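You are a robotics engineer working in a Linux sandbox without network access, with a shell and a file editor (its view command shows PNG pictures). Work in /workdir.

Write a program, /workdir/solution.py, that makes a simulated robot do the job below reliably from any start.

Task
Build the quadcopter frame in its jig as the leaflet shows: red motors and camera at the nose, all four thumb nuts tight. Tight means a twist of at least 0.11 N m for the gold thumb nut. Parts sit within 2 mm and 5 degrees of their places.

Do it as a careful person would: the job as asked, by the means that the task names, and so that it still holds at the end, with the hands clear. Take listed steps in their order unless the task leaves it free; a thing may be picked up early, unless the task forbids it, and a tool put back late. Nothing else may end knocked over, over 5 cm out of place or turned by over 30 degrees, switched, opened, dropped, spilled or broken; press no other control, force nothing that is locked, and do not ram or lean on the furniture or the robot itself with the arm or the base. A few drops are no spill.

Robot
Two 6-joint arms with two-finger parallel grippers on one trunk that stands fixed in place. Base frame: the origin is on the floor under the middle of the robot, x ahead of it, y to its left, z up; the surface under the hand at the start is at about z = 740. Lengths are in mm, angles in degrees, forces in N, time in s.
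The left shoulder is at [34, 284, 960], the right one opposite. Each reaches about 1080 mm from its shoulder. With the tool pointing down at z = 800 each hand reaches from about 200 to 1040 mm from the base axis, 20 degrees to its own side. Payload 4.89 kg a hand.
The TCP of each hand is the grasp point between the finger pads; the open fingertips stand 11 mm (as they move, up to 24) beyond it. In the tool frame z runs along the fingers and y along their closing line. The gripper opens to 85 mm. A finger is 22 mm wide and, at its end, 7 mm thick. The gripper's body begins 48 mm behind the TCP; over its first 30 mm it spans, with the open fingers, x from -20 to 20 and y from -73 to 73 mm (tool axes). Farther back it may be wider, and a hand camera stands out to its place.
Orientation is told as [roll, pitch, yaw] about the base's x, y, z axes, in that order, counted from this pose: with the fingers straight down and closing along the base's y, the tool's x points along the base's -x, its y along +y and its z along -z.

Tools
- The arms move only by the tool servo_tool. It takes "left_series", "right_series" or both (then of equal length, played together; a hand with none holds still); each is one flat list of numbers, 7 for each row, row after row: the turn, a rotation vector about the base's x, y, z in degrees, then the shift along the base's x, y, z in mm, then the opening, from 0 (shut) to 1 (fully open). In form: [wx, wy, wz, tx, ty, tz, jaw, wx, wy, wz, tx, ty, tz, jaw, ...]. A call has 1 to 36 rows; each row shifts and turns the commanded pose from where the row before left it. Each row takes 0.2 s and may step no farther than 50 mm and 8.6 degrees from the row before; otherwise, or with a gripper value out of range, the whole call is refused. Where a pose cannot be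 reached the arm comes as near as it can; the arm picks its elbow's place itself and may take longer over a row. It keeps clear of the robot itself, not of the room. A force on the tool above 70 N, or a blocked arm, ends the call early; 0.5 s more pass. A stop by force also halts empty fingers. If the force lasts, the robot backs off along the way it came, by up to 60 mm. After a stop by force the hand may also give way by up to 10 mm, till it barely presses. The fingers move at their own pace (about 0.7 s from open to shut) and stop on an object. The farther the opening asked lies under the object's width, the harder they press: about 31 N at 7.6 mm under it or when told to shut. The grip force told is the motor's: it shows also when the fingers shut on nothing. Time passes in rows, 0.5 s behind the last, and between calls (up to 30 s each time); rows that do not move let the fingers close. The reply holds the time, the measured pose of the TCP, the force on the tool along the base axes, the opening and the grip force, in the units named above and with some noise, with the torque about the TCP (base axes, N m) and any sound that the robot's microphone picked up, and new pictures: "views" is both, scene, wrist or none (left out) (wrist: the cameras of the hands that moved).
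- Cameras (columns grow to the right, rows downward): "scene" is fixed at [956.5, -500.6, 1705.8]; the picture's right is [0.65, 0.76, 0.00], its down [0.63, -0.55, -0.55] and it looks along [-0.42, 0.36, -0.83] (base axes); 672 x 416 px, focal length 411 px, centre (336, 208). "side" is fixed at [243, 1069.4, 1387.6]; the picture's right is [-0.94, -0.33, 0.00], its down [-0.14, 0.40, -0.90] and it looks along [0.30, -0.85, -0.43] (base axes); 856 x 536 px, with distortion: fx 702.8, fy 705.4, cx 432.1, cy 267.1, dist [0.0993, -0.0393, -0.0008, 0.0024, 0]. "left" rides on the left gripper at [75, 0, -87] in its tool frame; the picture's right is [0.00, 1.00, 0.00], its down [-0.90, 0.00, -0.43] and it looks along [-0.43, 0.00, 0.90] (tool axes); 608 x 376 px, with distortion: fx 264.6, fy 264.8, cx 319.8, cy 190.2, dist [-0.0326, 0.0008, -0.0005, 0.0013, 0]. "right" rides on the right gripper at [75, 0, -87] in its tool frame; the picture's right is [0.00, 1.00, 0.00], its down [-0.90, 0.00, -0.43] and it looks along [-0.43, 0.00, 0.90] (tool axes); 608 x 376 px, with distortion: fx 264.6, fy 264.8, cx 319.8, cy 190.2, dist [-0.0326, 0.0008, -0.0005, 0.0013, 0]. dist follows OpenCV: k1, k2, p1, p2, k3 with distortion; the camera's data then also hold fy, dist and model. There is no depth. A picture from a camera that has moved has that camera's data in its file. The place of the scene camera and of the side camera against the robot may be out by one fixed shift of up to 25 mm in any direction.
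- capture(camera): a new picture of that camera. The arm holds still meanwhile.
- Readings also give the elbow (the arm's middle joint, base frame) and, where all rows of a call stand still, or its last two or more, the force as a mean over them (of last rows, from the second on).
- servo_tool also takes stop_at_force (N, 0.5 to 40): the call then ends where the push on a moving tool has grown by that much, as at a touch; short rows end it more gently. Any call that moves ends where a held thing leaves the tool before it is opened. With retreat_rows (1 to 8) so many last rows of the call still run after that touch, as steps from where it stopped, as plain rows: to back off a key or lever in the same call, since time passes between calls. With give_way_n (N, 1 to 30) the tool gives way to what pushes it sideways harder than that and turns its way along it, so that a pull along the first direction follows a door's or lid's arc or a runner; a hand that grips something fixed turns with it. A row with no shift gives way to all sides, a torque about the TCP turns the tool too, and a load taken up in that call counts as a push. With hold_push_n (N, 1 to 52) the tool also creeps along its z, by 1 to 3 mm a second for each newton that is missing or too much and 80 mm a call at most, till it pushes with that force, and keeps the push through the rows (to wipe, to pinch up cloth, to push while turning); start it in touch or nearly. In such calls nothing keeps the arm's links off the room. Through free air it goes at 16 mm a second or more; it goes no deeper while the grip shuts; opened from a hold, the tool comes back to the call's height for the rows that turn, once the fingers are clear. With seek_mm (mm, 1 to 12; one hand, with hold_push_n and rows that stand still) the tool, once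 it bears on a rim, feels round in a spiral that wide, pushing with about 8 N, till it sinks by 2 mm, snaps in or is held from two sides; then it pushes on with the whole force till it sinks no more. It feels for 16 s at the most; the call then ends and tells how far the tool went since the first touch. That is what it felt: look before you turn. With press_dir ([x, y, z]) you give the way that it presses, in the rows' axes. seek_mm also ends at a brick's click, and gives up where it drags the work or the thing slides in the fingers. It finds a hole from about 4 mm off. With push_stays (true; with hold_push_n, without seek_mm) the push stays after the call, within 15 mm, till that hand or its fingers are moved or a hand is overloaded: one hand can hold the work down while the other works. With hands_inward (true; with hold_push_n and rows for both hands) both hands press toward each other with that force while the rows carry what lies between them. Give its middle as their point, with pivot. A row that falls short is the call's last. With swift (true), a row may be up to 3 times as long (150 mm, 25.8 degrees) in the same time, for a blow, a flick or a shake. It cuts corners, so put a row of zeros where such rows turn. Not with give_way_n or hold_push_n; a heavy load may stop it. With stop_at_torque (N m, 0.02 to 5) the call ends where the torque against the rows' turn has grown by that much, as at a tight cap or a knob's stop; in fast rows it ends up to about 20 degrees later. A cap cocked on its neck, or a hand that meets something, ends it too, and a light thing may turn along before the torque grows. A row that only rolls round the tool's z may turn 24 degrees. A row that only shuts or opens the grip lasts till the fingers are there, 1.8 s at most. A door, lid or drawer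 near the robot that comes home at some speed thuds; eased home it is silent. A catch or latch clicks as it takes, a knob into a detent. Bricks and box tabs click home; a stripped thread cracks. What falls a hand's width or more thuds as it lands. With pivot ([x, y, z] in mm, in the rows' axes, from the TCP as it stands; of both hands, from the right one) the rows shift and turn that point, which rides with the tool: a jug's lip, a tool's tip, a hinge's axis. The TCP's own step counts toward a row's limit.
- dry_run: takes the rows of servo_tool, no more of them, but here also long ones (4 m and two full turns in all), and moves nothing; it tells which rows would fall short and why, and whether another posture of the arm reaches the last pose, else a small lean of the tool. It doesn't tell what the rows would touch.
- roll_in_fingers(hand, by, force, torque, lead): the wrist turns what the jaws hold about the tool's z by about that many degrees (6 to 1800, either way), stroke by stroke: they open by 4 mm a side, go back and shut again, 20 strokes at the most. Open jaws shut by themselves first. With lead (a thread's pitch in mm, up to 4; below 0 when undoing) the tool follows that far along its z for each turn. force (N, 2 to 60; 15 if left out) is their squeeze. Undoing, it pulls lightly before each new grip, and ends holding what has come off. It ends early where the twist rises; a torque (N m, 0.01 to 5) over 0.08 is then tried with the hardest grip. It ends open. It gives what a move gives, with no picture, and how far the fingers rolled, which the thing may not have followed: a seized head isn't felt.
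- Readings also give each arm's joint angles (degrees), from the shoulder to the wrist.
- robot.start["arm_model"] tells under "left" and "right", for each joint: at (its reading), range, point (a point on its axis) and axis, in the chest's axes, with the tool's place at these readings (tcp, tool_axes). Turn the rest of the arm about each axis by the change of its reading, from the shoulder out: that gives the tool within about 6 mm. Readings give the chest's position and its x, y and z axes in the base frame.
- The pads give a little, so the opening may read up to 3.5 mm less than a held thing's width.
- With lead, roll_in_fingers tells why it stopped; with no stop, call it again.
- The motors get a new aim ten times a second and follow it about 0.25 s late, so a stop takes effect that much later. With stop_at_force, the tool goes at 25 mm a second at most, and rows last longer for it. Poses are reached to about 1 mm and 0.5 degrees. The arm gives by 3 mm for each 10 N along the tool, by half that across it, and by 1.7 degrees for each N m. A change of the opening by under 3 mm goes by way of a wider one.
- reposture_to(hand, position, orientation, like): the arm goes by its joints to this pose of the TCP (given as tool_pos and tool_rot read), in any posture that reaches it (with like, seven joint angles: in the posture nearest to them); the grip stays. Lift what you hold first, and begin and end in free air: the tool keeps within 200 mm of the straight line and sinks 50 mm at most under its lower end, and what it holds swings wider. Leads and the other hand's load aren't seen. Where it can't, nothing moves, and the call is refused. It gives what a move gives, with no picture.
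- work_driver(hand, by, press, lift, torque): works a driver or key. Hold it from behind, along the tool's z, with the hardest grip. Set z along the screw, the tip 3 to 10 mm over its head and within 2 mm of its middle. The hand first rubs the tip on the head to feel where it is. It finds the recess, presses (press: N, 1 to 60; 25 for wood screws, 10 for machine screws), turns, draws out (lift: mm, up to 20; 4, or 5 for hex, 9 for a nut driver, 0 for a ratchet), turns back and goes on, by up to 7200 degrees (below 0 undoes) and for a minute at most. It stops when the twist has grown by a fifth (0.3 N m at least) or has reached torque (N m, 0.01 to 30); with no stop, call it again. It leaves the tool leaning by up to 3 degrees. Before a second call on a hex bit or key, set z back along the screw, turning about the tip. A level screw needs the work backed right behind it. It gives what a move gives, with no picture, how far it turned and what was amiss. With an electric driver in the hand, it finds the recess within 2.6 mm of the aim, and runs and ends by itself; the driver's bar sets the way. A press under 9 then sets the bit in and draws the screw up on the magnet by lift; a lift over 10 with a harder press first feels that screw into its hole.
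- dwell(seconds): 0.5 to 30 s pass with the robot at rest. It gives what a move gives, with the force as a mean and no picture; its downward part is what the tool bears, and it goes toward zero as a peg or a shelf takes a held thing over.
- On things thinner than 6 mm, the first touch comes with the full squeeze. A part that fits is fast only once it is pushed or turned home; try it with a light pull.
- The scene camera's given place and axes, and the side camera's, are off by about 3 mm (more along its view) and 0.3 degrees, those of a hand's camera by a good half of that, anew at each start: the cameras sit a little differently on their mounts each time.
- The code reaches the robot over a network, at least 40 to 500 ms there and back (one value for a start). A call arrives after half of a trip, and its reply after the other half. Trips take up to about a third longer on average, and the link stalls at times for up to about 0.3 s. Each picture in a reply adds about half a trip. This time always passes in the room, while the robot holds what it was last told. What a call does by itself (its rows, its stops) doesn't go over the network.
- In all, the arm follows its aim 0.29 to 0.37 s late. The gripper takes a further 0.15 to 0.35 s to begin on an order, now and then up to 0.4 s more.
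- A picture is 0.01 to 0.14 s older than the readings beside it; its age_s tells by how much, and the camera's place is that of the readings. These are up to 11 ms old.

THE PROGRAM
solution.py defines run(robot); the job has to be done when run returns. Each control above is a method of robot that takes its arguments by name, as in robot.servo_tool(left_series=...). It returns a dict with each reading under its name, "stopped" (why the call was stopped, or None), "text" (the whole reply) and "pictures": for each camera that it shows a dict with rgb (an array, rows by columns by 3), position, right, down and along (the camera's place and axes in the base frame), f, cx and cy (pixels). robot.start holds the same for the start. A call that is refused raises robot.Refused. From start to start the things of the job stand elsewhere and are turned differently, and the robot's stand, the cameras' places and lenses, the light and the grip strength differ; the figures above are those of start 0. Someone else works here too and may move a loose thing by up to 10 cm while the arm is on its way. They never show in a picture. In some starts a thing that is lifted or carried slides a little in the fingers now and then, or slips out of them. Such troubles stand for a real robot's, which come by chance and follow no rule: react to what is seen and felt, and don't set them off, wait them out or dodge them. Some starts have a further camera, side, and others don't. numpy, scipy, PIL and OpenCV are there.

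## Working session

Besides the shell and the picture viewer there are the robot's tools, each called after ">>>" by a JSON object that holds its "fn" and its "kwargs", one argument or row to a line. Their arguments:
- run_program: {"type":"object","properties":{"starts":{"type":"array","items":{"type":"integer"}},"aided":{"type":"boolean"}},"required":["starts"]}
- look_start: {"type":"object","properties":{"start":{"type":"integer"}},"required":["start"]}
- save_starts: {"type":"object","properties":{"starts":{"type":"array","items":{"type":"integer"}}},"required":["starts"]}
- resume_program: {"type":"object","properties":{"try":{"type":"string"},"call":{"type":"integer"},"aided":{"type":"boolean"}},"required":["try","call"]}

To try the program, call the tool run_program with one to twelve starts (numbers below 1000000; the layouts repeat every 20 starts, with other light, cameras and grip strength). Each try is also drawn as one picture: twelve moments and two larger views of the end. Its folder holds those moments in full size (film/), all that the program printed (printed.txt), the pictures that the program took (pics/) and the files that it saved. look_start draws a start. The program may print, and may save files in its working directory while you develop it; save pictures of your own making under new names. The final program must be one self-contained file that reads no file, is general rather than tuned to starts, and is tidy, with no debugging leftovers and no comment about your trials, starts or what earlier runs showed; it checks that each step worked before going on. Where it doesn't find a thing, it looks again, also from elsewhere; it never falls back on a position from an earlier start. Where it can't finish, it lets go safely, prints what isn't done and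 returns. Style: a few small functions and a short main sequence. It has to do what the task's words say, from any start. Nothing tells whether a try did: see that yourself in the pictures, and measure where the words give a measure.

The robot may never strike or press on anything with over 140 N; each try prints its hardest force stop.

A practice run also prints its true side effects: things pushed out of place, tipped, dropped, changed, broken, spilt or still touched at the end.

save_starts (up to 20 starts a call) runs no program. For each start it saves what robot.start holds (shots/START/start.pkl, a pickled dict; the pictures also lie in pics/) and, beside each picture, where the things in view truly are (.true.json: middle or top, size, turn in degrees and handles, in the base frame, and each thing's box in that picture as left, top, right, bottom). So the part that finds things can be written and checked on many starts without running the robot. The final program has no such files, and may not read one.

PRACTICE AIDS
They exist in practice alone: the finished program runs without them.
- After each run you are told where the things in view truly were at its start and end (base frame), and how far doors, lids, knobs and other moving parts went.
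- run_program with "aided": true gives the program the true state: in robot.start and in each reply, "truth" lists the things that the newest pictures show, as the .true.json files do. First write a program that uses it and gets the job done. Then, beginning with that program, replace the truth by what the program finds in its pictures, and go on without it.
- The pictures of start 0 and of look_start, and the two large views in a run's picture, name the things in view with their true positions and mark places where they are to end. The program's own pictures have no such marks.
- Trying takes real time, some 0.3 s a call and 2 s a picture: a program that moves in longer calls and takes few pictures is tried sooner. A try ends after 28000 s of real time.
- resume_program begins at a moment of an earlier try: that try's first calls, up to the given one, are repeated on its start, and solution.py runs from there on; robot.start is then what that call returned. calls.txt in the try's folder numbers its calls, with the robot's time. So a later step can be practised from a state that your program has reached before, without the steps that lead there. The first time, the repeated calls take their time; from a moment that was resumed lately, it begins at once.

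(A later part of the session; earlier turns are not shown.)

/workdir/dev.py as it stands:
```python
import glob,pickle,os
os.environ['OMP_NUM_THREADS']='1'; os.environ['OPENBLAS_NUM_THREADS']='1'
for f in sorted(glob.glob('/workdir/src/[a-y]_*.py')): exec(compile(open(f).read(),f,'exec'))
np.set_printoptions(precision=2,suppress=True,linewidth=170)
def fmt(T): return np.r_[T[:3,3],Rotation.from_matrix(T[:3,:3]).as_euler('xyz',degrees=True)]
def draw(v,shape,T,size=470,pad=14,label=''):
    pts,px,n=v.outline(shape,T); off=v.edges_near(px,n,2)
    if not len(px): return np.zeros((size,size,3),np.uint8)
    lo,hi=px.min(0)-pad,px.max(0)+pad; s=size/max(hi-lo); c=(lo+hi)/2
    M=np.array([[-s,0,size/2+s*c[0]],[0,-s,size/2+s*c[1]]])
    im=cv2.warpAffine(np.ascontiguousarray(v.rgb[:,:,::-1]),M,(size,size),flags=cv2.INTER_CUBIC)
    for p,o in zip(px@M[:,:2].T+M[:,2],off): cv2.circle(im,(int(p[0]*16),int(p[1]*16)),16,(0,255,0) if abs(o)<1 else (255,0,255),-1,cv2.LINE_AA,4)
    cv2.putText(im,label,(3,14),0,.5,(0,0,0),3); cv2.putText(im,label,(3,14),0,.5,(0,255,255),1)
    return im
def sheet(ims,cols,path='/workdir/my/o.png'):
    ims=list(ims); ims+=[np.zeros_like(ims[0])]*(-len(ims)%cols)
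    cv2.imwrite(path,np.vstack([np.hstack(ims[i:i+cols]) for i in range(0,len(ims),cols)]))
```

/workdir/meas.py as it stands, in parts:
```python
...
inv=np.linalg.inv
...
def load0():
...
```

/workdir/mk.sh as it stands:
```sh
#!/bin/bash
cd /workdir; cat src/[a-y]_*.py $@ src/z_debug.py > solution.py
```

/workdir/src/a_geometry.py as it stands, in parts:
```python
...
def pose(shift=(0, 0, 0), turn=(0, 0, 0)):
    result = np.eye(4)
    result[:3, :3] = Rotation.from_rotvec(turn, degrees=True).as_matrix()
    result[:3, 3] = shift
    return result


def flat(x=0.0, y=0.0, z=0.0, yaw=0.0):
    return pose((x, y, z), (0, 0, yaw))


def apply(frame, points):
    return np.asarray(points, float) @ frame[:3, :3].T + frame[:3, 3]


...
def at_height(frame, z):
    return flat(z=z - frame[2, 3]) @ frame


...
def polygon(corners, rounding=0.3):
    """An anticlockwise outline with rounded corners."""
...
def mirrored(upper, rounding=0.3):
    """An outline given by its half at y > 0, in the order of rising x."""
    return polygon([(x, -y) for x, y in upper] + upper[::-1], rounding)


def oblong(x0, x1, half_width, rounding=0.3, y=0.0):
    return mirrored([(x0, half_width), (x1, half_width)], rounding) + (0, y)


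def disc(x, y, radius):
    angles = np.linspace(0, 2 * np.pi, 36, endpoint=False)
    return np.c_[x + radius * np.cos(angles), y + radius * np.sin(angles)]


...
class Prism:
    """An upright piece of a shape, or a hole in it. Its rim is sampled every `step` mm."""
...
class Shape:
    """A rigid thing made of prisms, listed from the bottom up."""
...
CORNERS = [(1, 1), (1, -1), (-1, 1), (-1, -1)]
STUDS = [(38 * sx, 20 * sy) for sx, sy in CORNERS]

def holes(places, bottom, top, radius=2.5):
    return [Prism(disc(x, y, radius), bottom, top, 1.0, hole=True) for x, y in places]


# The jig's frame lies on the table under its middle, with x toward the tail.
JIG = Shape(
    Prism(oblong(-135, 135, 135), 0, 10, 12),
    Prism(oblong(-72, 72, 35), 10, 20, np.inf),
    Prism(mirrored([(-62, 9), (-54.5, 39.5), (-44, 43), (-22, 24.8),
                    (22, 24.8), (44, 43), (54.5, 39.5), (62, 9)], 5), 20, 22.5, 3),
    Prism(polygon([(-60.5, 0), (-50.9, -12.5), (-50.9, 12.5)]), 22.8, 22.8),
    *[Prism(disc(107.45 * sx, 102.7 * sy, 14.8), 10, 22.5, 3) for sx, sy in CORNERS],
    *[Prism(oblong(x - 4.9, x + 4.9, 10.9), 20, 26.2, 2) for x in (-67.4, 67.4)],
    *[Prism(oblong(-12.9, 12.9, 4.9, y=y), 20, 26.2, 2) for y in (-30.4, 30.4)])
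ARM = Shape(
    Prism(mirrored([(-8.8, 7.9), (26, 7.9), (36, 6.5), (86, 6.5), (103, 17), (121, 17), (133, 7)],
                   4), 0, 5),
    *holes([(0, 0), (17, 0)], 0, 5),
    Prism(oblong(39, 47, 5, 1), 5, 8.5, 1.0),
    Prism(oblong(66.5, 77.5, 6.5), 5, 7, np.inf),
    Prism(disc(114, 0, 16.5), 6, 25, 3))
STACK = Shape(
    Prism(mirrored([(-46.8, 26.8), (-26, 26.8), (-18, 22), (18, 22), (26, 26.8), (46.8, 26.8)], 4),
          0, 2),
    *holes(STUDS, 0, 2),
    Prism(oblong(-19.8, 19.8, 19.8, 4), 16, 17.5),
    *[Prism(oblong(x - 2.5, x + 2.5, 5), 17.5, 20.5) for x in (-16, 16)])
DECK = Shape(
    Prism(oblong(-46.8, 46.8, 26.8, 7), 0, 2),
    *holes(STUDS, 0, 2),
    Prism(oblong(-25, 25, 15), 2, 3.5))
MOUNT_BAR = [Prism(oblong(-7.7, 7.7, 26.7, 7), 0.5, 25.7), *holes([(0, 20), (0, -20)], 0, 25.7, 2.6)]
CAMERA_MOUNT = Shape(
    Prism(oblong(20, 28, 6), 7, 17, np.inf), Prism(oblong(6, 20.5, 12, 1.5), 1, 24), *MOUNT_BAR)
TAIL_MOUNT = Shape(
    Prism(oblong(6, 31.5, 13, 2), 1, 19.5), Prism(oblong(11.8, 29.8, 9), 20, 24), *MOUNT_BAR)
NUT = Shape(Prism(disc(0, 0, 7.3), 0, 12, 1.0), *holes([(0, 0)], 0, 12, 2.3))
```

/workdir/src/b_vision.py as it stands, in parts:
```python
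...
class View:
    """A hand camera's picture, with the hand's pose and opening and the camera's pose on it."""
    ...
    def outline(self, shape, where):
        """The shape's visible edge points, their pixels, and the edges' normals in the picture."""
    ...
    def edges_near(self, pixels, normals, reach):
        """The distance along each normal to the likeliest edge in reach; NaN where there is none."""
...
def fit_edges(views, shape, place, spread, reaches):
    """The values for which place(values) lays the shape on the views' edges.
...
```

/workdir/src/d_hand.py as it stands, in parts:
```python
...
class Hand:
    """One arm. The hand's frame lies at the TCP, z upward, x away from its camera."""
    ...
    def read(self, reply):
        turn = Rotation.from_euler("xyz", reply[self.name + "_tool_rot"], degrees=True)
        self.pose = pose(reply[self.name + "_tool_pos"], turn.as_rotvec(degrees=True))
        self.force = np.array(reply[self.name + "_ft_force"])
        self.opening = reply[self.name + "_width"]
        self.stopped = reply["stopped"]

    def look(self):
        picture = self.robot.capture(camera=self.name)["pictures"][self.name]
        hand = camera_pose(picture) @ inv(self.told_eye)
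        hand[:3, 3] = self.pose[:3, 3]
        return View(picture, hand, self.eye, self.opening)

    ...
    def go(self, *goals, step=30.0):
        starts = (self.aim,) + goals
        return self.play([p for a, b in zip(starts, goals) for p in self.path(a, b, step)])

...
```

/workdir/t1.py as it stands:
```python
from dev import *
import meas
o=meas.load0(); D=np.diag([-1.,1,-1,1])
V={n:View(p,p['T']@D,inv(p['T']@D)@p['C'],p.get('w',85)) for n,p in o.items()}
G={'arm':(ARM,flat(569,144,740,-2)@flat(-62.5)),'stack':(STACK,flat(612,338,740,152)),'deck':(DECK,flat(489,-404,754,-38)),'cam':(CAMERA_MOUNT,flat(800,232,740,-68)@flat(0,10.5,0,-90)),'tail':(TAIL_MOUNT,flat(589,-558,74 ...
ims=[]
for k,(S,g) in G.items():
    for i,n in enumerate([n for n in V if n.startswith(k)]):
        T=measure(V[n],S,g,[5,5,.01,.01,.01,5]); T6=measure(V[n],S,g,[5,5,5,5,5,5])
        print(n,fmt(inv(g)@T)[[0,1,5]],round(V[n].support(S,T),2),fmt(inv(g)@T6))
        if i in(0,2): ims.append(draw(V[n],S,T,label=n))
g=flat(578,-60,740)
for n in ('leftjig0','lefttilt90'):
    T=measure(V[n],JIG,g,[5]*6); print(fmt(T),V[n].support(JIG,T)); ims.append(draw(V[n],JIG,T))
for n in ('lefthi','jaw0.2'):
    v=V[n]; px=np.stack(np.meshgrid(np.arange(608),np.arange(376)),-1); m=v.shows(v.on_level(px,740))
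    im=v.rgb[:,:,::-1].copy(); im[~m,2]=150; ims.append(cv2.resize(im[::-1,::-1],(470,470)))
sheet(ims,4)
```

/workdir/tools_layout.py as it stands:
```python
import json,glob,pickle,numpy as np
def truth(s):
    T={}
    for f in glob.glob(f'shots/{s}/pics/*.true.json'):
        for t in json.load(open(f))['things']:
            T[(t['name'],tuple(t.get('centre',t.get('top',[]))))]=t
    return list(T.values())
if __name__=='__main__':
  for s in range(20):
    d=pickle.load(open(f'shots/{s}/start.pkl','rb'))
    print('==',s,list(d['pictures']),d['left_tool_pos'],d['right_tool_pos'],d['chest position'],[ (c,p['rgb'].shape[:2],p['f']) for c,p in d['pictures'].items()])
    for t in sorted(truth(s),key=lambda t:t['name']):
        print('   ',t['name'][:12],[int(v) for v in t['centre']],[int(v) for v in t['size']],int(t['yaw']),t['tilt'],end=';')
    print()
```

View /workdir/my/o.png

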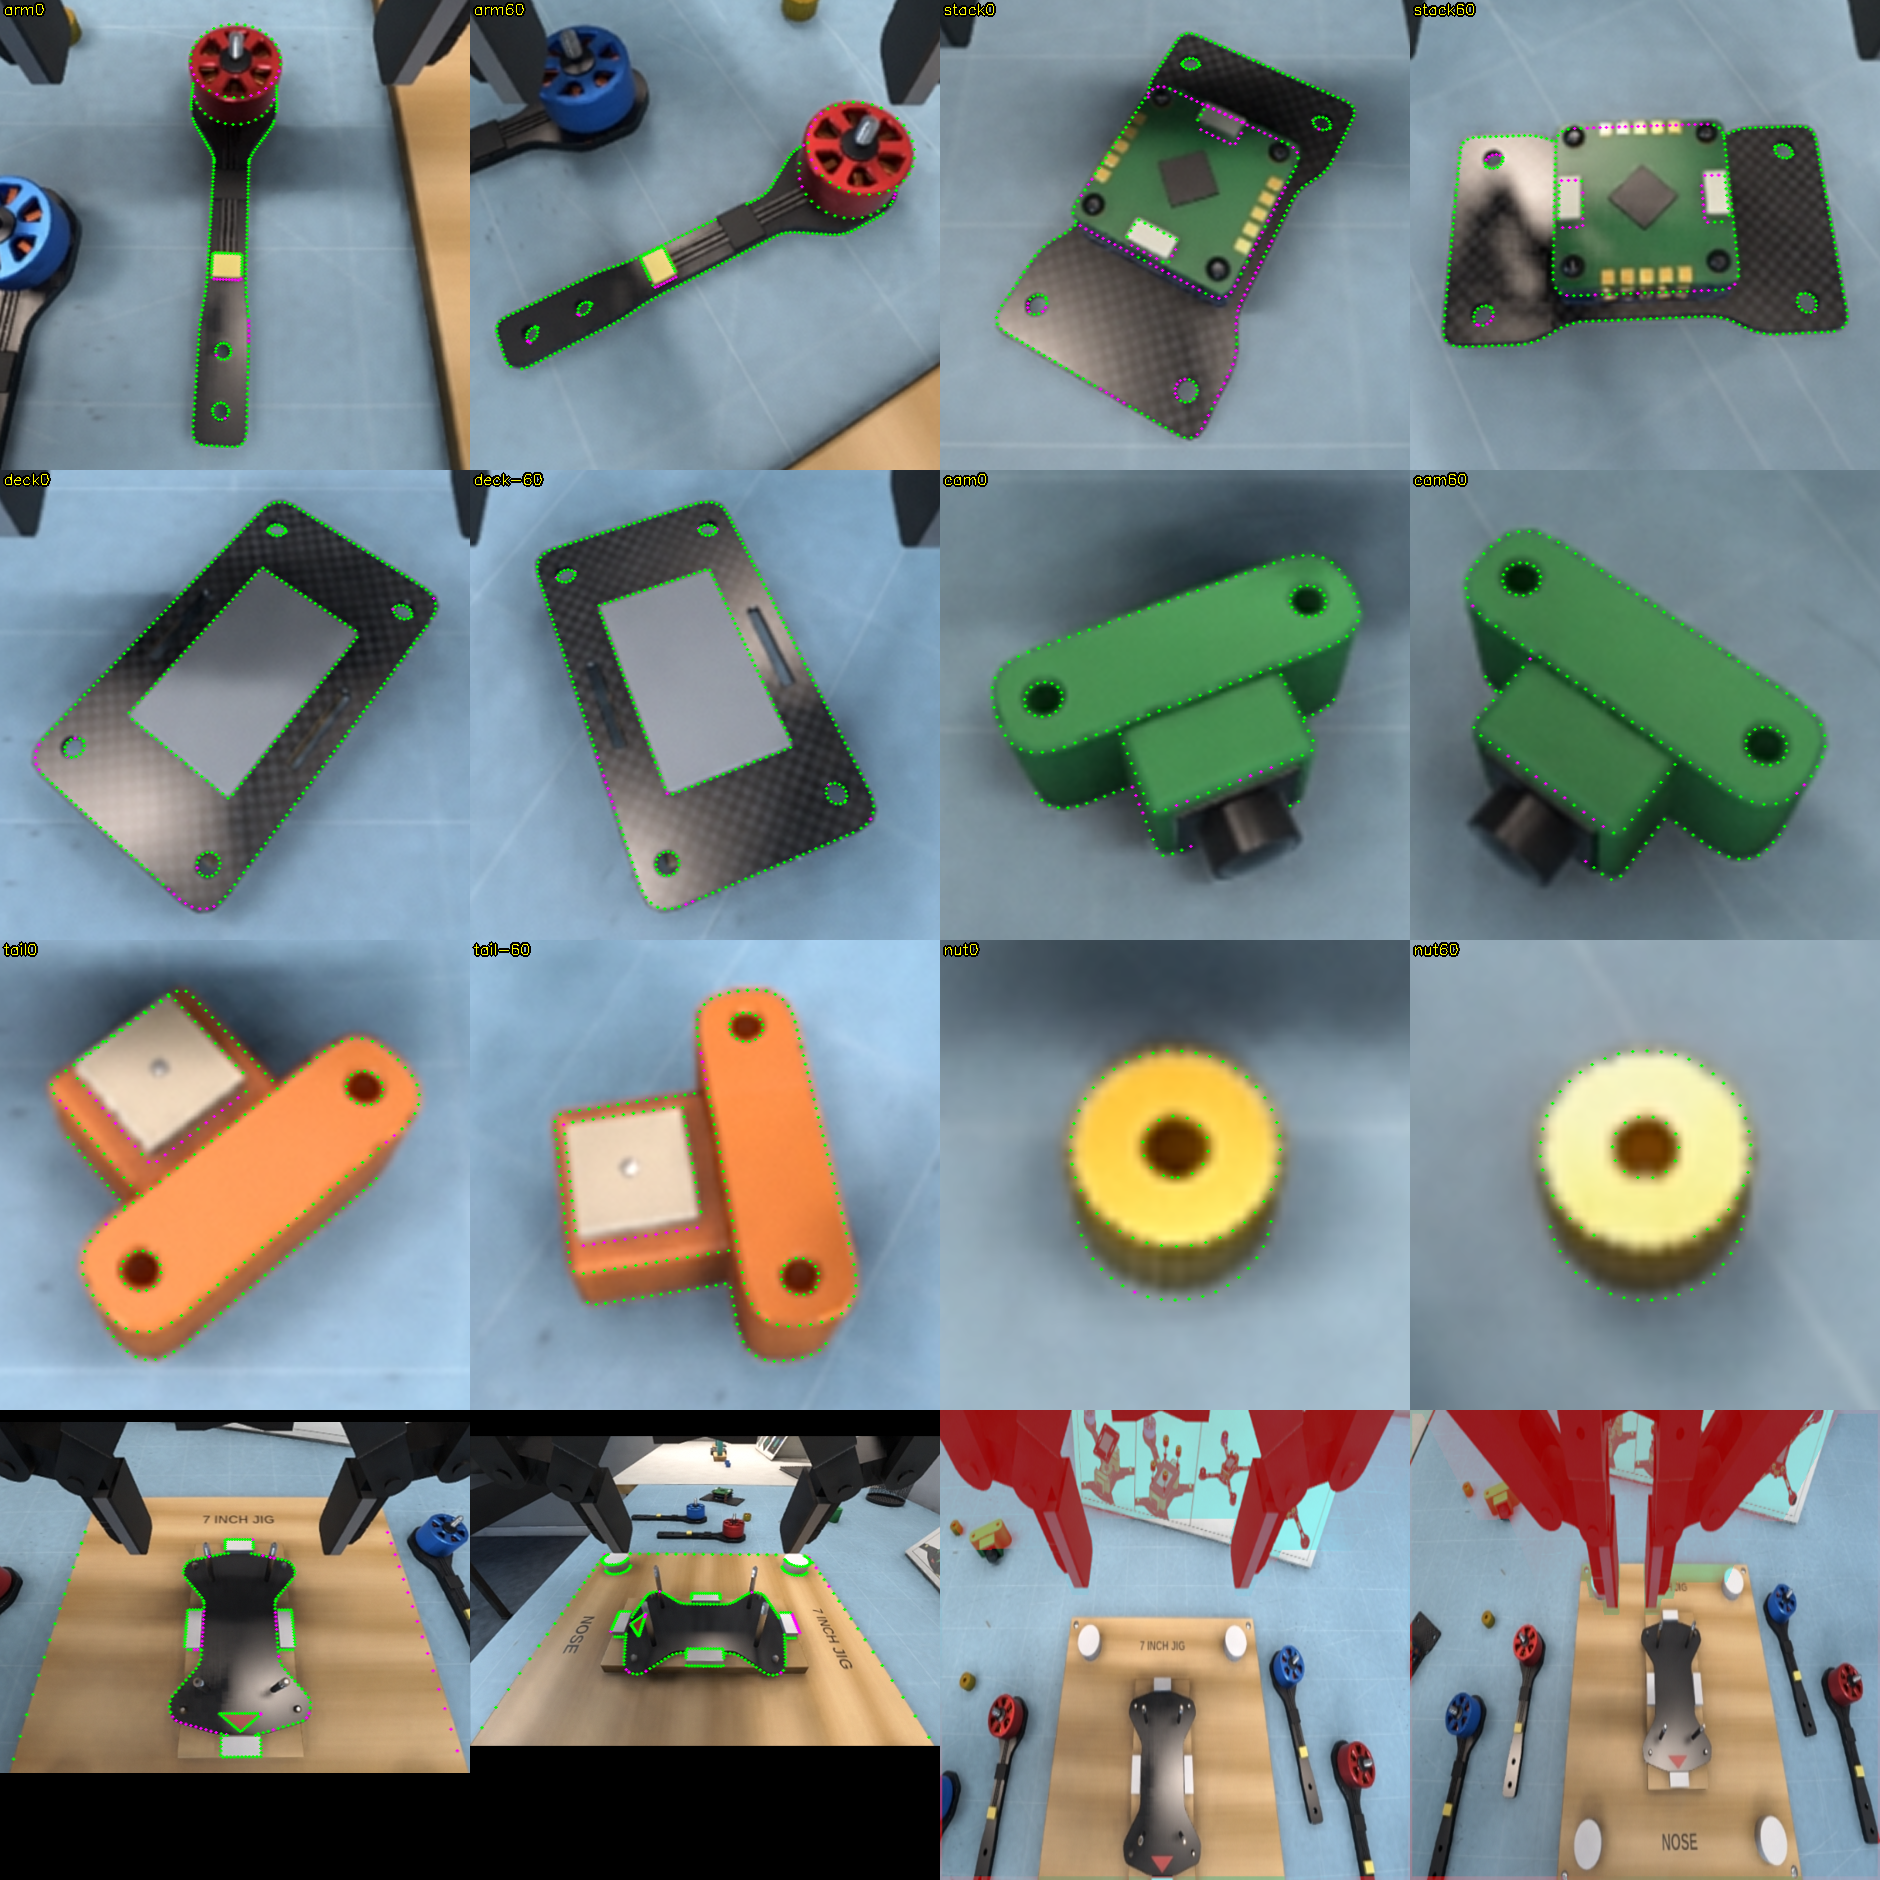

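```bash
cd /workdir && cat > refine.py <<'EOF'
from dev import *
import meas,sys
o=meas.load0(); D=np.diag([-1.,1,-1,1])
V={n:View(p,p['T']@D,inv(p['T']@D)@p['C'],p.get('w',85)) for n,p in o.items()}
def arm(r=-8.8,w=7.9,a=26,b=36,n=6.5,c=86,d=103,m=17,e=121,f=133,g=7,t=5,h2=17,hr=2.5,p0=39,p1=47,pw=5,pt=8.5,mx=114,mr=16.5,mb=6,mt=25,s0=66.5,s1=77.5):
    return Shape(Prism(mirrored([(r,w),(a,w),(b,n),(c,n),(d,m),(e,m),(f,g)],4),0,t),*holes([(0,0),(h2,0)],0,t,hr),Prism(oblong(p0,p1,pw,1),t,pt,1.0),Prism(oblong(s0,s1,6.5),5,7,np.inf),Prism(disc(mx,0,mr),mb,mt,3))
def stack(L=46.8,W=26.8,a=26,b=18,w=22,r=4,t=2,hr=2.5,P=19.8,pr=4,pb=17,pt=19,cx=16,ch=2.5,cw=5,ct=22):
    return Shape(Prism(mirrored([(-L,W),(-a,W),(-b,w),(b,w),(a,W),(L,W)],r),0,t),*holes(STUDS,0,t,hr),Prism(oblong(-P,P,P,pr),pb,pt),*[Prism(oblong(x-ch,x+ch,cw),pt,ct) for x in (-cx,cx)])
def deck(L=46.8,W=26.8,r=7,t=2,hr=2.5,a=25,b=15,pt=3.5):
    return Shape(Prism(oblong(-L,L,W,r),0,t),*holes(STUDS,0,t,hr),Prism(oblong(-a,a,b),t,pt))
def bar(B,W,r,b,t,hr): return [Prism(oblong(-B,B,W,r),b,t),*holes([(0,20),(0,-20)],0,t,hr)]
def cam(B=7.7,W=26.7,r=7,b=.5,t=25.7,hr=2.6,x=20.5,w=12,b2=1,t2=24):
    return Shape(Prism(oblong(20,28,6),7,17,np.inf),Prism(oblong(6,x,w,1.5),b2,t2),*bar(B,W,r,b,t,hr))
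def tail(B=7.7,W=26.7,r=7,b=.5,t=25.7,hr=2.6,x=31.5,w=13,b2=1,t2=19.5,g0=11.8,g1=29.8,gw=9,gt=24):
    return Shape(Prism(oblong(6,x,w,2),b2,t2),Prism(oblong(g0,g1,gw),t2,gt),*bar(B,W,r,b,t,hr))
def nut(r=7.3,b=3,t=12,hr=2.3): return Shape(Prism(disc(0,0,r),b,t,1.0),*holes([(0,0)],0,t,hr))
def jig(B=135,bt=10,a=62,ay=9,b=54.5,by=39.5,c=44,cy=43,d=22,dy=24.8,r=5,pt=22.5,t0=60.5,t1=50.9,ty=12.5,tz=22.8,px=107.45,py=102.7,pr=14.8,pz=22.5,ex=67.4,eh=4.9,ew=10.9,ez=26.2,sy=30.4,sw=12.9):
    return Shape(Prism(oblong(-B,B,B),0,bt,12),Prism(oblong(-72,72,35),10,20,np.inf),
    Prism(mirrored([(-a,ay),(-b,by),(-c,cy),(-d,dy),(d,dy),(c,cy),(b,by),(a,ay)],r),20,pt,3),
    Prism(polygon([(-t0,0),(-t1,-ty),(-t1,ty)]),tz,tz),
    *[Prism(disc(px*i,py*j,pr),10,pz,3) for i,j in CORNERS],
    *[Prism(oblong(x-eh,x+eh,ew),20,ez,2) for x in (-ex,ex)],
    *[Prism(oblong(-sw,sw,eh,y=y),20,ez,2) for y in (-sy,sy)])
G={'arm':(arm,flat(569,144,740,-2)@flat(-62.5)),'stack':(stack,flat(612,338,740,152)),'deck':(deck,flat(489,-404,754,-38)),'cam':(cam,flat(800,232,740,-68)@flat(0,10.5,0,-90)),'tail':(tail,flat(589,-558,740,-50)@flat(0,-12,0,90)),'nut':(nut,flat(652,217,740)),'jig':(jig,flat(578,-60,740))}
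import inspect
def score(S,vs,T):
    e=np.concatenate([v.edges_near(*v.outline(S,T)[1:],2) for v in vs]); e=np.nan_to_num(e,nan=2.5)
    return np.mean(np.log1p((e/.4)**2))
for k in sys.argv[1:]:
    f,T=G[k]; vs=[V[n] for n in V if n.startswith(k) or (k=='jig' and ('jig' in n or 'tilt' in n))]
    P={a:float(b.default) for a,b in inspect.signature(f).parameters.items()}
    for st in (1,.5,.3,.2,.1):
        S=f(**P); T=T@flat(*fit_edges(vs,S,lambda v:T@flat(*v),[5,5,.01,.01 if k=='nut' else 5],(3,2,2))); best=score(S,vs,T)
        for a in P:
            for sg in (1,-1):
                for _ in range(3):
                    Q=dict(P); Q[a]+=sg*st
                    if Q[a]<0<=P[a]: break
                    s=score(f(**Q),vs,T)
                    if s<best-1e-3: best,P=s,Q
                    else: break
    print(k,len(vs),round(best,3),fmt(T),{a:round(b,2) for a,b in P.items()})
EOF
(python refine.py arm stack deck cam tail nut > my/r1.txt 2>&1 &) ; time python refine.py jig; cat my/r1.txt; python - <<'EOF'
from tools_layout import *
for t in truth(0): print(t)
import pickle
for s in range(20):
    d=pickle.load(open(f'shots/{s}/start.pkl','rb')); print(s,d['left_tool_pos'],d['right_tool_pos'],d['chest position'],[ (t['centre'],t['yaw']) for t in truth(s) if 'leaf' in t['name'] or 'bottom' in t['name']])
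EOF
```

```text
jig 22 0.617 [577.79 -59.98 740.03   0.     0.     0.01] {'B': 137.0, 'bt': 9.7, 'a': 63.9, 'ay': 7.0, 'b': 54.8, 'by': 40.2, 'c': 43.9, 'cy': 43.0, 'd': 22.4, 'dy': 25.0, 'r': 5.0, 'pt': 22.5, 't0': 60.5, 't1': 50.9, 'ty': 12.3, 'tz': 23.1, 'px': 107.45, 'py': 102.5, 'pr': 14.9, 'pz': 22.6, 'ex': 67.4, 'eh': 4.9, 'ew': 10.9, 'ez': 26.3, 'sy': 30.3, 'sw': 12.8}
arm 4 0.425 [506.49 146.01 740.     0.     0.    -2.13] {'r': -8.6, 'w': 8.0, 'a': 25.4, 'b': 36.0, 'n': 6.5, 'c': 86.3, 'd': 102.5, 'm': 17.0, 'e': 122.2, 'f': 132.0, 'g': 7.0, 't': 5.3, 'h2': 17.5, 'hr': 0.0, 'p0': 39.5, 'p1': 47.0, 'pw': 4.5, 'pt': 9.5, 'mx': 112.7, 'mr': 16.6, 'mb': 8.2, 'mt': 25.8, 's0': 66.3, 's1': 78.5}
stack 4 0.623 [611.78 338.07 740.     0.     0.   152.11] {'L': 47.0, 'W': 27.0, 'a': 26.3, 'b': 17.8, 'w': 22.5, 'r': 3.8, 't': 1.6, 'hr': 2.1, 'P': 19.8, 'pr': 4.2, 'pb': 21.3, 'pt': 19.5, 'cx': 16.0, 'ch': 2.2, 'cw': 4.5, 'ct': 23.1}
deck 4 0.5 [ 489.02 -404.06  754.01    0.      0.    -38.5 ] {'L': 46.9, 'W': 26.8, 'r': 5.9, 't': 2.5, 'hr': 2.4, 'a': 25.0, 'b': 14.9, 'pt': 3.7}
cam 4 0.669 [ 809.87  236.07  739.99    0.      0.   -157.48] {'B': 8.0, 'W': 26.7, 'r': 6.6, 'b': 0.2, 't': 25.2, 'hr': 2.4, 'x': 21.0, 'w': 12.0, 'b2': 0.5, 't2': 23.0}
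tail 4 0.544 [ 579.51 -565.22  740.      0.      0.     39.54] {'B': 8.0, 'W': 26.7, 'r': 6.9, 'b': 0.9, 't': 25.2, 'hr': 2.4, 'x': 32.0, 'w': 13.3, 'b2': 2.1, 't2': 19.4, 'g0': 12.5, 'g1': 29.7, 'gw': 8.5, 'gt': 24.4}
nut 4 0.222 [651.85 216.79 740.     0.     0.    -0.  ] {'r': 7.2, 'b': 0.9, 't': 11.4, 'hr': 2.2}
{'name': 'red motor arm', 'centre': [569.0, 144.0, 760.0], 'size': [142.0, 34.0, 41.0], 'yaw': -2.0, 'tilt': 0, 'foot_top_z': [740.0, 781.0], 'box': [278, 100, 300, 188]}
{'name': 'red motor arm', 'centre': [532.0, -301.0, 760.0], 'size': [142.0, 34.0, 41.0], 'yaw': 0.0, 'tilt': 0, 'foot_top_z': [740.0, 781.0], 'box': [-3, 78, 50, 168]}
{'name': 'blue motor arm', 'centre': [613.0, -240.0, 760.0], 'size': [142.0, 34.0, 41.0], 'yaw': 6.0, 'tilt': 0, 'foot_top_z': [740.0, 781.0], 'box': [50, 130, 100, 210]}
{'name': 'blue motor arm', 'centre': [507.0, 217.0, 760.0], 'size': [142.0, 34.0, 41.0], 'yaw': -3.0, 'tilt': 0, 'foot_top_z': [740.0, 781.0], 'box': [322, 55, 344, 153]}
{'name': 'flight stack plate', 'centre': [612.0, 338.0, 751.0], 'size': [54.0, 94.0, 22.0], 'yaw': 62.0, 'tilt': 0, 'foot_top_z': [740.0, 762.0], 'box': [376, 138, 432, 197]}
{'name': 'green camera mount', 'centre': [800.0, 232.0, 753.0], 'size': [55.0, 37.0, 26.0], 'yaw': -68.0, 'tilt': 0, 'foot_top_z': [740.0, 766.0], 'box': [328, 250, 354, 274]}
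{'name': 'orange tail mount', 'centre': [589.0, -558.0, 753.0], 'size': [55.0, 40.0, 26.0], 'yaw': -50.0, 'tilt': 0, 'foot_top_z': [740.0, 766.0]}
{'name': 'top deck', 'centre': [489.0, -404.0, 756.0], 'size': [54.0, 94.0, 4.0], 'yaw': -128.0, 'tilt': 0, 'foot_top_z': [754.0, 758.0]}
{'name': 'gold thumb nut', 'centre': [833.0, 315.0, 746.0], 'size': [15.0, 15.0, 12.0], 'yaw': -117.0, 'tilt': 0, 'foot_top_z': [740.0, 752.0], 'box': [375, 266, 382, 275]}
{'name': 'gold thumb nut', 'centre': [652.0, 217.0, 746.0], 'size': [15.0, 15.0, 12.0], 'yaw': -56.0, 'tilt': 0, 'foot_top_z': [740.0, 752.0], 'box': [329, 187, 337, 197]}
{'name': 'gold thumb nut', 'centre': [666.0, -454.0, 746.0], 'size': [15.0, 15.0, 12.0], 'yaw': 130.0, 'tilt': 0, 'foot_top_z': [740.0, 752.0]}
{'name': 'gold thumb nut', 'centre': [657.0, -547.0, 746.0], 'size': [15.0, 15.0, 12.0], 'yaw': 166.0, 'tilt': 0, 'foot_top_z': [740.0, 752.0]}
{'name': 'plate rest', 'centre': [489.0, -404.0, 747.0], 'size': [40.0, 76.0, 14.0], 'yaw': -128.0, 'tilt': 0, 'foot_top_z': [740.0, 754.0]}
{'name': 'bottom plate', 'centre': [578.0, -60.0, 783.0], 'size': [86.0, 124.0, 46.0], 'yaw': -90.0, 'tilt': 0, 'foot_top_z': [760.0, 806.0], 'box': [125, 114, 195, 189]}
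0 [525.7, 194.4, 1079.5] [632.4, -356.8, 1096.6] [0.0, -0.1, 959.9] [([578.0, -60.0, 783.0], -90.0)]
1 [711.4, 308.4, 1022.8] [545.0, -272.6, 1043.5] [-0.0, -0.1, 960.0] [([678.0, -60.0, 783.0], -90.0), ([1008.0, 58.0, 873.0], -82.0)]
2 [463.8, 464.4, 1093.2] [560.2, 13.7, 1043.0] [0.0, 0.0, 960.1] [([628.0, 40.0, 783.0], -90.0), ([916.0, 0.0, 873.0], -97.0)]
3 [609.3, 291.5, 1063.1] [628.1, -152.5, 1045.7] [-0.1, 0.1, 960.0] [([728.0, -10.0, 783.0], -90.0)]
4 [528.1, 188.0, 1041.1] [528.1, -187.6, 1093.7] [0.1, -0.0, 960.0] [([728.0, -110.0, 783.0], -90.0)]
5 [508.3, 307.0, 1084.2] [588.4, -153.4, 1094.7] [0.0, -0.0, 959.9] [([678.0, -10.0, 783.0], -90.0)]
6 [552.1, 251.5, 1043.2] [606.8, -180.1, 1070.2] [0.3, -0.1, 960.1] [([578.0, -110.0, 783.0], -90.0), ([911.0, -37.0, 873.0], -88.0)]
7 [532.0, 176.4, 996.6] [515.2, -355.7, 1001.2] [0.1, 0.2, 959.8] [([578.0, -160.0, 783.0], -90.0)]
8 [670.9, 287.0, 1031.6] [628.1, -266.8, 1070.2] [-0.1, -0.2, 960.0] [([728.0, -110.0, 783.0], -90.0)]
9 [549.6, 110.4, 1030.0] [608.2, -283.4, 1022.8] [0.0, 0.0, 960.0] [([728.0, -160.0, 783.0], -90.0)]
10 [533.9, 171.5, 1010.1] [665.7, -322.8, 1043.5] [0.0, 0.0, 959.9] [([528.0, -160.0, 783.0], -90.0), ([880.0, -137.0, 873.0], -101.0)]
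11 [627.6, 357.4, 1083.6] [614.2, -200.0, 1055.3] [-0.0, 0.2, 959.9] [([678.0, -10.0, 783.0], -90.0)]
12 [645.1, 248.5, 1090.1] [539.6, -295.0, 1013.8] [-0.1, 0.1, 960.1] [([578.0, -160.0, 783.0], -90.0), ([916.0, -227.0, 873.0], -85.0)]
13 [575.1, 402.9, 1044.7] [554.5, -81.1, 1015.1] [-0.0, -0.1, 959.9] [([728.0, 40.0, 783.0], -90.0)]
14 [527.4, 189.9, 1038.7] [597.7, -255.8, 1069.0] [0.1, 0.0, 960.1] [([628.0, -160.0, 783.0], -90.0), ([893.0, -123.0, 873.0], -86.0)]
15 [684.9, 270.0, 996.7] [537.2, -160.2, 1036.5] [-0.0, -0.1, 960.0] [([628.0, -10.0, 783.0], -90.0), ([924.0, 41.0, 873.0], -96.0)]
16 [596.1, 308.8, 1006.1] [537.6, -158.4, 1056.6] [0.1, 0.0, 960.1] [([628.0, -10.0, 783.0], -90.0)]
17 [518.8, 212.4, 1076.6] [519.9, -209.4, 1097.9] [-0.1, 0.2, 959.9] [([728.0, -60.0, 783.0], -90.0)]
18 [618.1, 382.6, 1025.9] [562.3, -243.6, 1048.4] [0.1, -0.0, 960.0] [([578.0, -60.0, 783.0], -90.0)]
19 [689.1, 402.0, 1038.2] [560.8, -250.2, 1032.3] [0.1, -0.1, 960.1] [([678.0, -10.0, 783.0], -90.0)]
real	0m21.514s
user	0m20.939s
sys	0m0.483s
```

>>> {"fn": "save_starts", "kwargs": {
  "starts": [20,21,22,23,24,25,26,27,28,29,30,31,32,33,34,35,36,37,38,39]
}}

```text
shots/20: start.pkl, pics/000_scene.true.json, pics/000_right.true.json, pics/000_left.true.json, pics/000_side.true.json
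shots/21: start.pkl, pics/000_scene.true.json, pics/000_right.true.json, pics/000_left.true.json, pics/000_side.true.json
shots/22: start.pkl, pics/000_scene.true.json, pics/000_right.true.json, pics/000_left.true.json, pics/000_side.true.json
shots/23: start.pkl, pics/000_scene.true.json, pics/000_right.true.json, pics/000_left.true.json, pics/000_side.true.json
shots/24: start.pkl, pics/000_scene.true.json, pics/000_right.true.json, pics/000_left.true.json, pics/000_side.true.json
shots/25: start.pkl, pics/000_scene.true.json, pics/000_right.true.json, pics/000_left.true.json, pics/000_side.true.json
shots/26: start.pkl, pics/000_scene.true.json, pics/000_right.true.json, pics/000_left.true.json, pics/000_side.true.json
shots/27: start.pkl, pics/000_scene.true.json, pics/000_right.true.json, pics/000_left.true.json, pics/000_side.true.json
shots/28: start.pkl, pics/000_scene.true.json, pics/000_right.true.json, pics/000_left.true.json, pics/000_side.true.json
shots/29: start.pkl, pics/000_scene.true.json, pics/000_right.true.json, pics/000_left.true.json, pics/000_side.true.json
shots/30: start.pkl, pics/000_scene.true.json, pics/000_right.true.json, pics/000_left.true.json, pics/000_side.true.json
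shots/31: start.pkl, pics/000_scene.true.json, pics/000_right.true.json, pics/000_left.true.json, pics/000_side.true.json
shots/32: start.pkl, pics/000_scene.true.json, pics/000_right.true.json, pics/000_left.true.json, pics/000_side.true.json
shots/33: start.pkl, pics/000_scene.true.json, pics/000_right.true.json, pics/000_left.true.json, pics/000_side.true.json
shots/34: start.pkl, pics/000_scene.true.json, pics/000_right.true.json, pics/000_left.true.json, pics/000_side.true.json
shots/35: start.pkl, pics/000_scene.true.json, pics/000_right.true.json, pics/000_left.true.json, pics/000_side.true.json
shots/36: start.pkl, pics/000_scene.true.json, pics/000_right.true.json, pics/000_left.true.json, pics/000_side.true.json
shots/37: start.pkl, pics/000_scene.true.json, pics/000_right.true.json, pics/000_left.true.json, pics/000_side.true.json
shots/38: start.pkl, pics/000_scene.true.json, pics/000_right.true.json, pics/000_left.true.json, pics/000_side.true.json
shots/39: start.pkl, pics/000_scene.true.json, pics/000_right.true.json, pics/000_left.true.json, pics/000_side.true.json
```

```bash
cd /workdir && python - <<'EOF'
import re
s=open('src/a_geometry.py').read()
i=s.index("# The jig's frame lies")
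s=s[:i]+'''# The jig's frame lies on the table under its middle, with x toward the tail.
JIG = Shape(
    Prism(oblong(-137, 137, 137), 0, 10, 12),
    Prism(oblong(-72, 72, 35), 10, 20, np.inf),
    Prism(mirrored([(-63.5, 7), (-54.8, 40.2), (-44, 43), (-22.4, 25),
                    (22.4, 25), (44, 43), (54.8, 40.2), (63.5, 7)], 5), 20, 22.5, 3),
    Prism(polygon([(-60.5, 0), (-50.9, -12.3), (-50.9, 12.3)]), 23, 23),
    *[Prism(disc(107.45 * sx, 102.6 * sy, 14.9), 10, 22.5, 3) for sx, sy in CORNERS],
    *[Prism(oblong(x - 4.9, x + 4.9, 10.9), 20, 26.3, 2) for x in (-67.4, 67.4)],
    *[Prism(oblong(-12.9, 12.9, 4.9, y=y), 20, 26.3, 2) for y in (-30.35, 30.35)])
ARM = Shape(
    Prism(mirrored([(-8.7, 8), (25.5, 8), (36, 6.5), (86, 6.5), (102.5, 17), (122, 17), (132, 7)],
                   4), 0, 5),
    *holes([(0, 0), (17, 0)], 0, 5),
    Prism(oblong(39.3, 47, 4.6, 1), 5, 9.5, 1.0),
    Prism(oblong(66.5, 78, 6.5), 5, 7, np.inf),
    Prism(disc(112.8, 0, 16.6), 8, 25.8, 3))
STACK = Shape(
    Prism(mirrored([(-47, 27), (-26.2, 27), (-18, 22.4), (18, 22.4), (26.2, 27), (47, 27)], 4), 0, 2),
    *holes(STUDS, 0, 2),
    Prism(oblong(-19.8, 19.8, 19.8, 4), 18.5, 19.5),
    *[Prism(oblong(x - 2.3, x + 2.3, 4.6), 19.5, 22.7) for x in (-16, 16)])
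DECK = Shape(
    Prism(oblong(-46.9, 46.9, 26.9, 6), 0, 2.2),
    *holes(STUDS, 0, 2.2),
    Prism(oblong(-25, 25, 15), 2.2, 3.7))
MOUNT_BAR = [Prism(oblong(-7.9, 7.9, 26.8, 6.8), 0.5, 25.5), *holes([(0, 20), (0, -20)], 0, 25.5)]
CAMERA_MOUNT = Shape(
    Prism(oblong(20, 28, 6), 7, 17, np.inf), Prism(oblong(6, 21, 12, 1.5), 0.7, 23.2), *MOUNT_BAR)
TAIL_MOUNT = Shape(
    Prism(oblong(6, 32, 13.2, 2), 2, 19.5), Prism(oblong(12.5, 29.7, 8.5), 19.5, 24.4), *MOUNT_BAR)
NUT = Shape(Prism(disc(0, 0, 7.25), 1, 11.6, 1.0), *holes([(0, 0)], 0, 11.6, 2.2))
'''
s=s.replace("radius=2.5","radius=2.4")
open('src/a_geometry.py','w').write(s)
EOF
python t1.py | awk 'NR%2==1'
cat >> dev.py <<'EOF'
import json
def myframe(t):
    c=t['centre']; n=t['name']; T=flat(c[0],c[1],t['foot_top_z'][0],t['yaw'])
    if 'arm' in n: return T@flat(-62.5),ARM
    if 'stack' in n: return T@flat(yaw=90),STACK
    if 'deck' in n: return T@flat(yaw=90),DECK
    if 'camera' in n: return T@flat(0,10.5,0,-90),CAMERA_MOUNT
    if 'tail' in n: return T@flat(0,-12,0,90),TAIL_MOUNT
    if 'nut' in n: return T,NUT
    if 'bottom' in n: return T@flat(0,0,-20,90),JIG
    return T,None
EOF
python - <<'EOF'
from dev import *
from tools_layout import truth
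for s in range(20):
    tr=truth(s); tr2=truth(s+20)
    lf=[t for t in tr+tr2 if 'leaf' in t['name']]
    P=[(t['name'],*myframe(t)) for t in tr if myframe(t)[1]]
    d=max(min(norm(np.subtract(t['centre'],u['centre'])) for u in tr2) for t in tr if myframe(t)[1])
    out=[]
    for n,T,S in P:
        if S is JIG: continue
        a=apply(T,np.c_[S.rims[:,:2],S.rims[:,5]])[:,:2]
        g=min((norm(a[:,None]-apply(U,np.c_[Q.rims[:,:2],Q.rims[:,5]])[None,:,:2],axis=2).min(),m[:8]) for m,U,Q in P if U is not T)
        if g[0]<27: out.append(f'{n[:8]}-{g[1]} {g[0]:.0f}')
        if lf:
            L=flat(*lf[0]['centre'][:2],740,lf[0]['yaw']+90); q=apply(inv(L)@T,np.c_[S.rims[:,:2],S.rims[:,5]])[:,:2]
            e=norm(np.maximum(abs(q)-[96,210],0),axis=1).min()
            if e<90: out.append(f'LEAF {n[:8]} {e:.0f} {fmt(inv(L)@T)[[0,1,5]].round()}')
    print(s,round(d),bool(lf),out)
print({t['name'] for s in range(40) for t in truth(s)})
EOF
```

```text
arm0 [ 0.09 -0.22 -0.11] 0.93 [ 0.17 -0.27  1.26 -0.37  0.96 -0.1 ]
arm60 [-0.13 -0.08 -0.14] 0.99 [-0.17 -0.27  0.6  -0.58  0.26 -0.09]
stack0 [0.28 0.03 0.18] 0.84 [ 0.2   0.03 -0.06  0.42 -0.68  0.2 ]
stack60 [0.37 0.31 0.22] 0.89 [ 0.36  0.27 -0.16  0.72  0.08  0.18]
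deck0 [ 0.2   0.02 -0.52] 0.99 [ 0.23 -0.02  0.13  0.07  0.4  -0.43]
deck-60 [ 0.02 -0.13 -0.38] 0.98 [ 0.05 -0.15 -0.05  0.18  0.06 -0.38]
cam0 [ 0.06 -0.42  0.45] 0.96 [-0.06 -0.33 -0.53  0.01 -0.26  0.41]
cam60 [-0.09  0.11  0.5 ] 0.97 [-0.08  0.25  0.31  0.24  0.3   0.43]
tail0 [-0.11  0.58 -0.6 ] 0.94 [ 0.01  0.5  -0.28 -0.07 -0.21 -0.58]
tail-60 [ 0.1   0.53 -0.52] 0.94 [ 0.09  0.53  0.09 -0.1   0.03 -0.51]
nut0 [-0.3  -0.25 -0.03] 1.0 [-0.01 -0.25 -0.66 -0.06 -0.44 -0.07]
nut60 [-0.08 -0.24 -0.01] 1.0 [ 0.04  0.06 -0.92 -0.07  0.36 -0.04]
[577.85 -59.93 739.69   0.07  -0.02   0.06] 0.9561752988047809
0 0 True ['blue mot-bottom p 20']
1 0 True ['red moto-bottom p 20', 'LEAF gold thu 58 [-139. -259.  118.]']
2 0 True ['blue mot-bottom p 20', 'LEAF green ca 72 [-128.  303. -145.]', 'LEAF orange t 54 [-167. -198.  155.]', 'LEAF gold thu 67 [-145. -267. -179.]']
3 0 False ['blue mot-bottom p 26', 'green ca-gold thu 26', 'gold thu-green ca 26']
4 1 False []
5 0 False ['red moto-bottom p 27']
6 0 True ['LEAF red moto 84 [-312.  176.    3.]', 'LEAF blue mot 64 [-168. -213.  -96.]', 'green ca-bottom p 7', 'orange t-bottom p 12']
7 1 False ['blue mot-bottom p 9']
8 0 False []
9 0 False []
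10 1 True ['red moto-bottom p 21', 'LEAF red moto 18 [-169. -106.  -71.]', 'green ca-bottom p 19', 'LEAF orange t 63 [ -93. -306.   55.]']
11 0 False ['red moto-bottom p 8']
12 1 True ['LEAF green ca 35 [-63. 260. 110.]', 'orange t-bottom p 27', 'LEAF orange t 76 [-206. -104.   18.]', 'LEAF gold thu 70 [-141.  273.   50.]']
13 0 False ['red moto-bottom p 5', 'gold thu-gold thu 24', 'gold thu-gold thu 24']
14 0 True ['LEAF red moto 60 [-37. 279.  97.]', 'LEAF gold thu 87 [-126.  300.  171.]']
15 0 True ['LEAF red moto 60 [-286.  125.   12.]']
16 0 True ['red moto-bottom p 13', 'LEAF orange t 47 [-170. -144.  -76.]', 'LEAF gold thu 59 [-144.  256. -166.]', 'LEAF gold thu 42 [ -46. -259.  105.]', 'LEAF gold thu 59 [-152. -245.   31.]']
17 0 False []
18 0 True ['blue mot-bottom p 10', 'LEAF gold thu 88 [-115.  304.  164.]', 'LEAF gold thu 64 [-145.  261.  -63.]', 'LEAF gold thu 43 [  15. -260.  149.]']
19 0 False []
{'orange tail mount', 'glue bottle', 'gold thumb nut', 'green camera mount', 'blue motor arm', 'top deck', 'flight stack plate', 'plate rest', 'pen pot', 'red motor arm', 'bottom plate', 'leaflet'}
```

View /workdir/runs/005_start0/film.png

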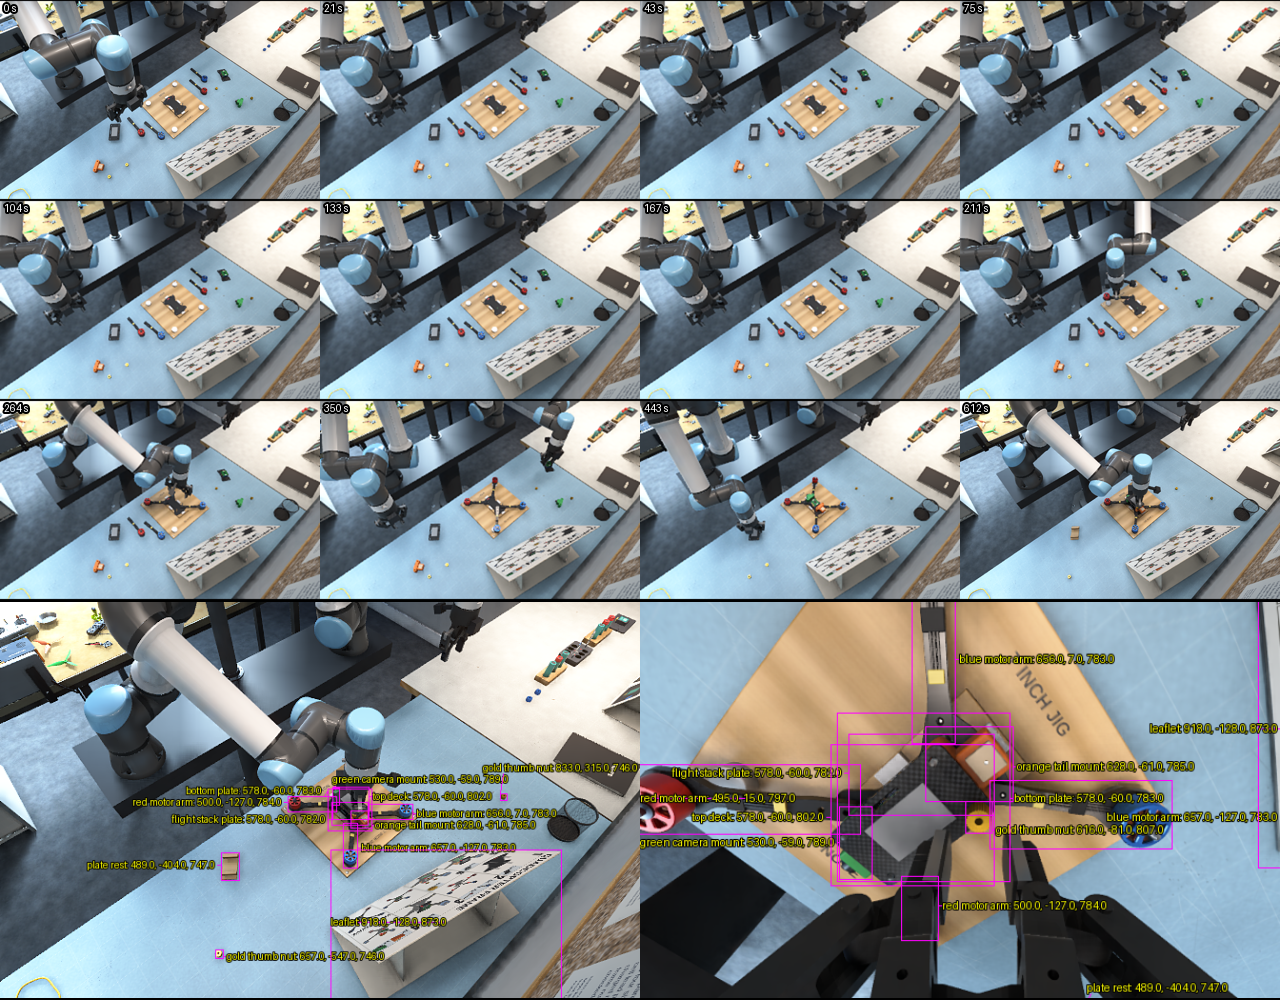

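```bash
cd /workdir && cat > ex5.py <<'EOF'

def run(robot):
    L,R=Hand(robot,'left'),Hand(robot,'right')
    c=[t for t in robot.start['truth'] if 'bottom' in t['name']][0]['centre']; J=flat(c[0],c[1],740)
    for h in (L,R): h.go(at_height(h.aim,1060),flat(420,h.side*300,1060))
    for h in (L,R): h.look()
    for h,o in ((L,R),(R,L)):
        o.go(flat(400,o.side*480,1060))
        for x,y in ((-90,290),(140,310)):
            h.go(J@flat(x,y*h.side,320)); h.look()
        h.go(J@pose((60,0,320),(0,-20,0))); h.look()
        h.go(J@flat(-20,0,250)); h.look()
        for yaw,lean in ((-110,0),(-40,-22),(40,-22),(110,0)):
            h.go(J@flat(z=105,yaw=yaw*h.side)@pose((25+1.3*lean,0,0),(0,lean,0))); h.look()
        h.go(J@flat(z=320))
    robot.capture(camera='scene')
EOF
./mk.sh ex5.py
```

```text
(no output)
```

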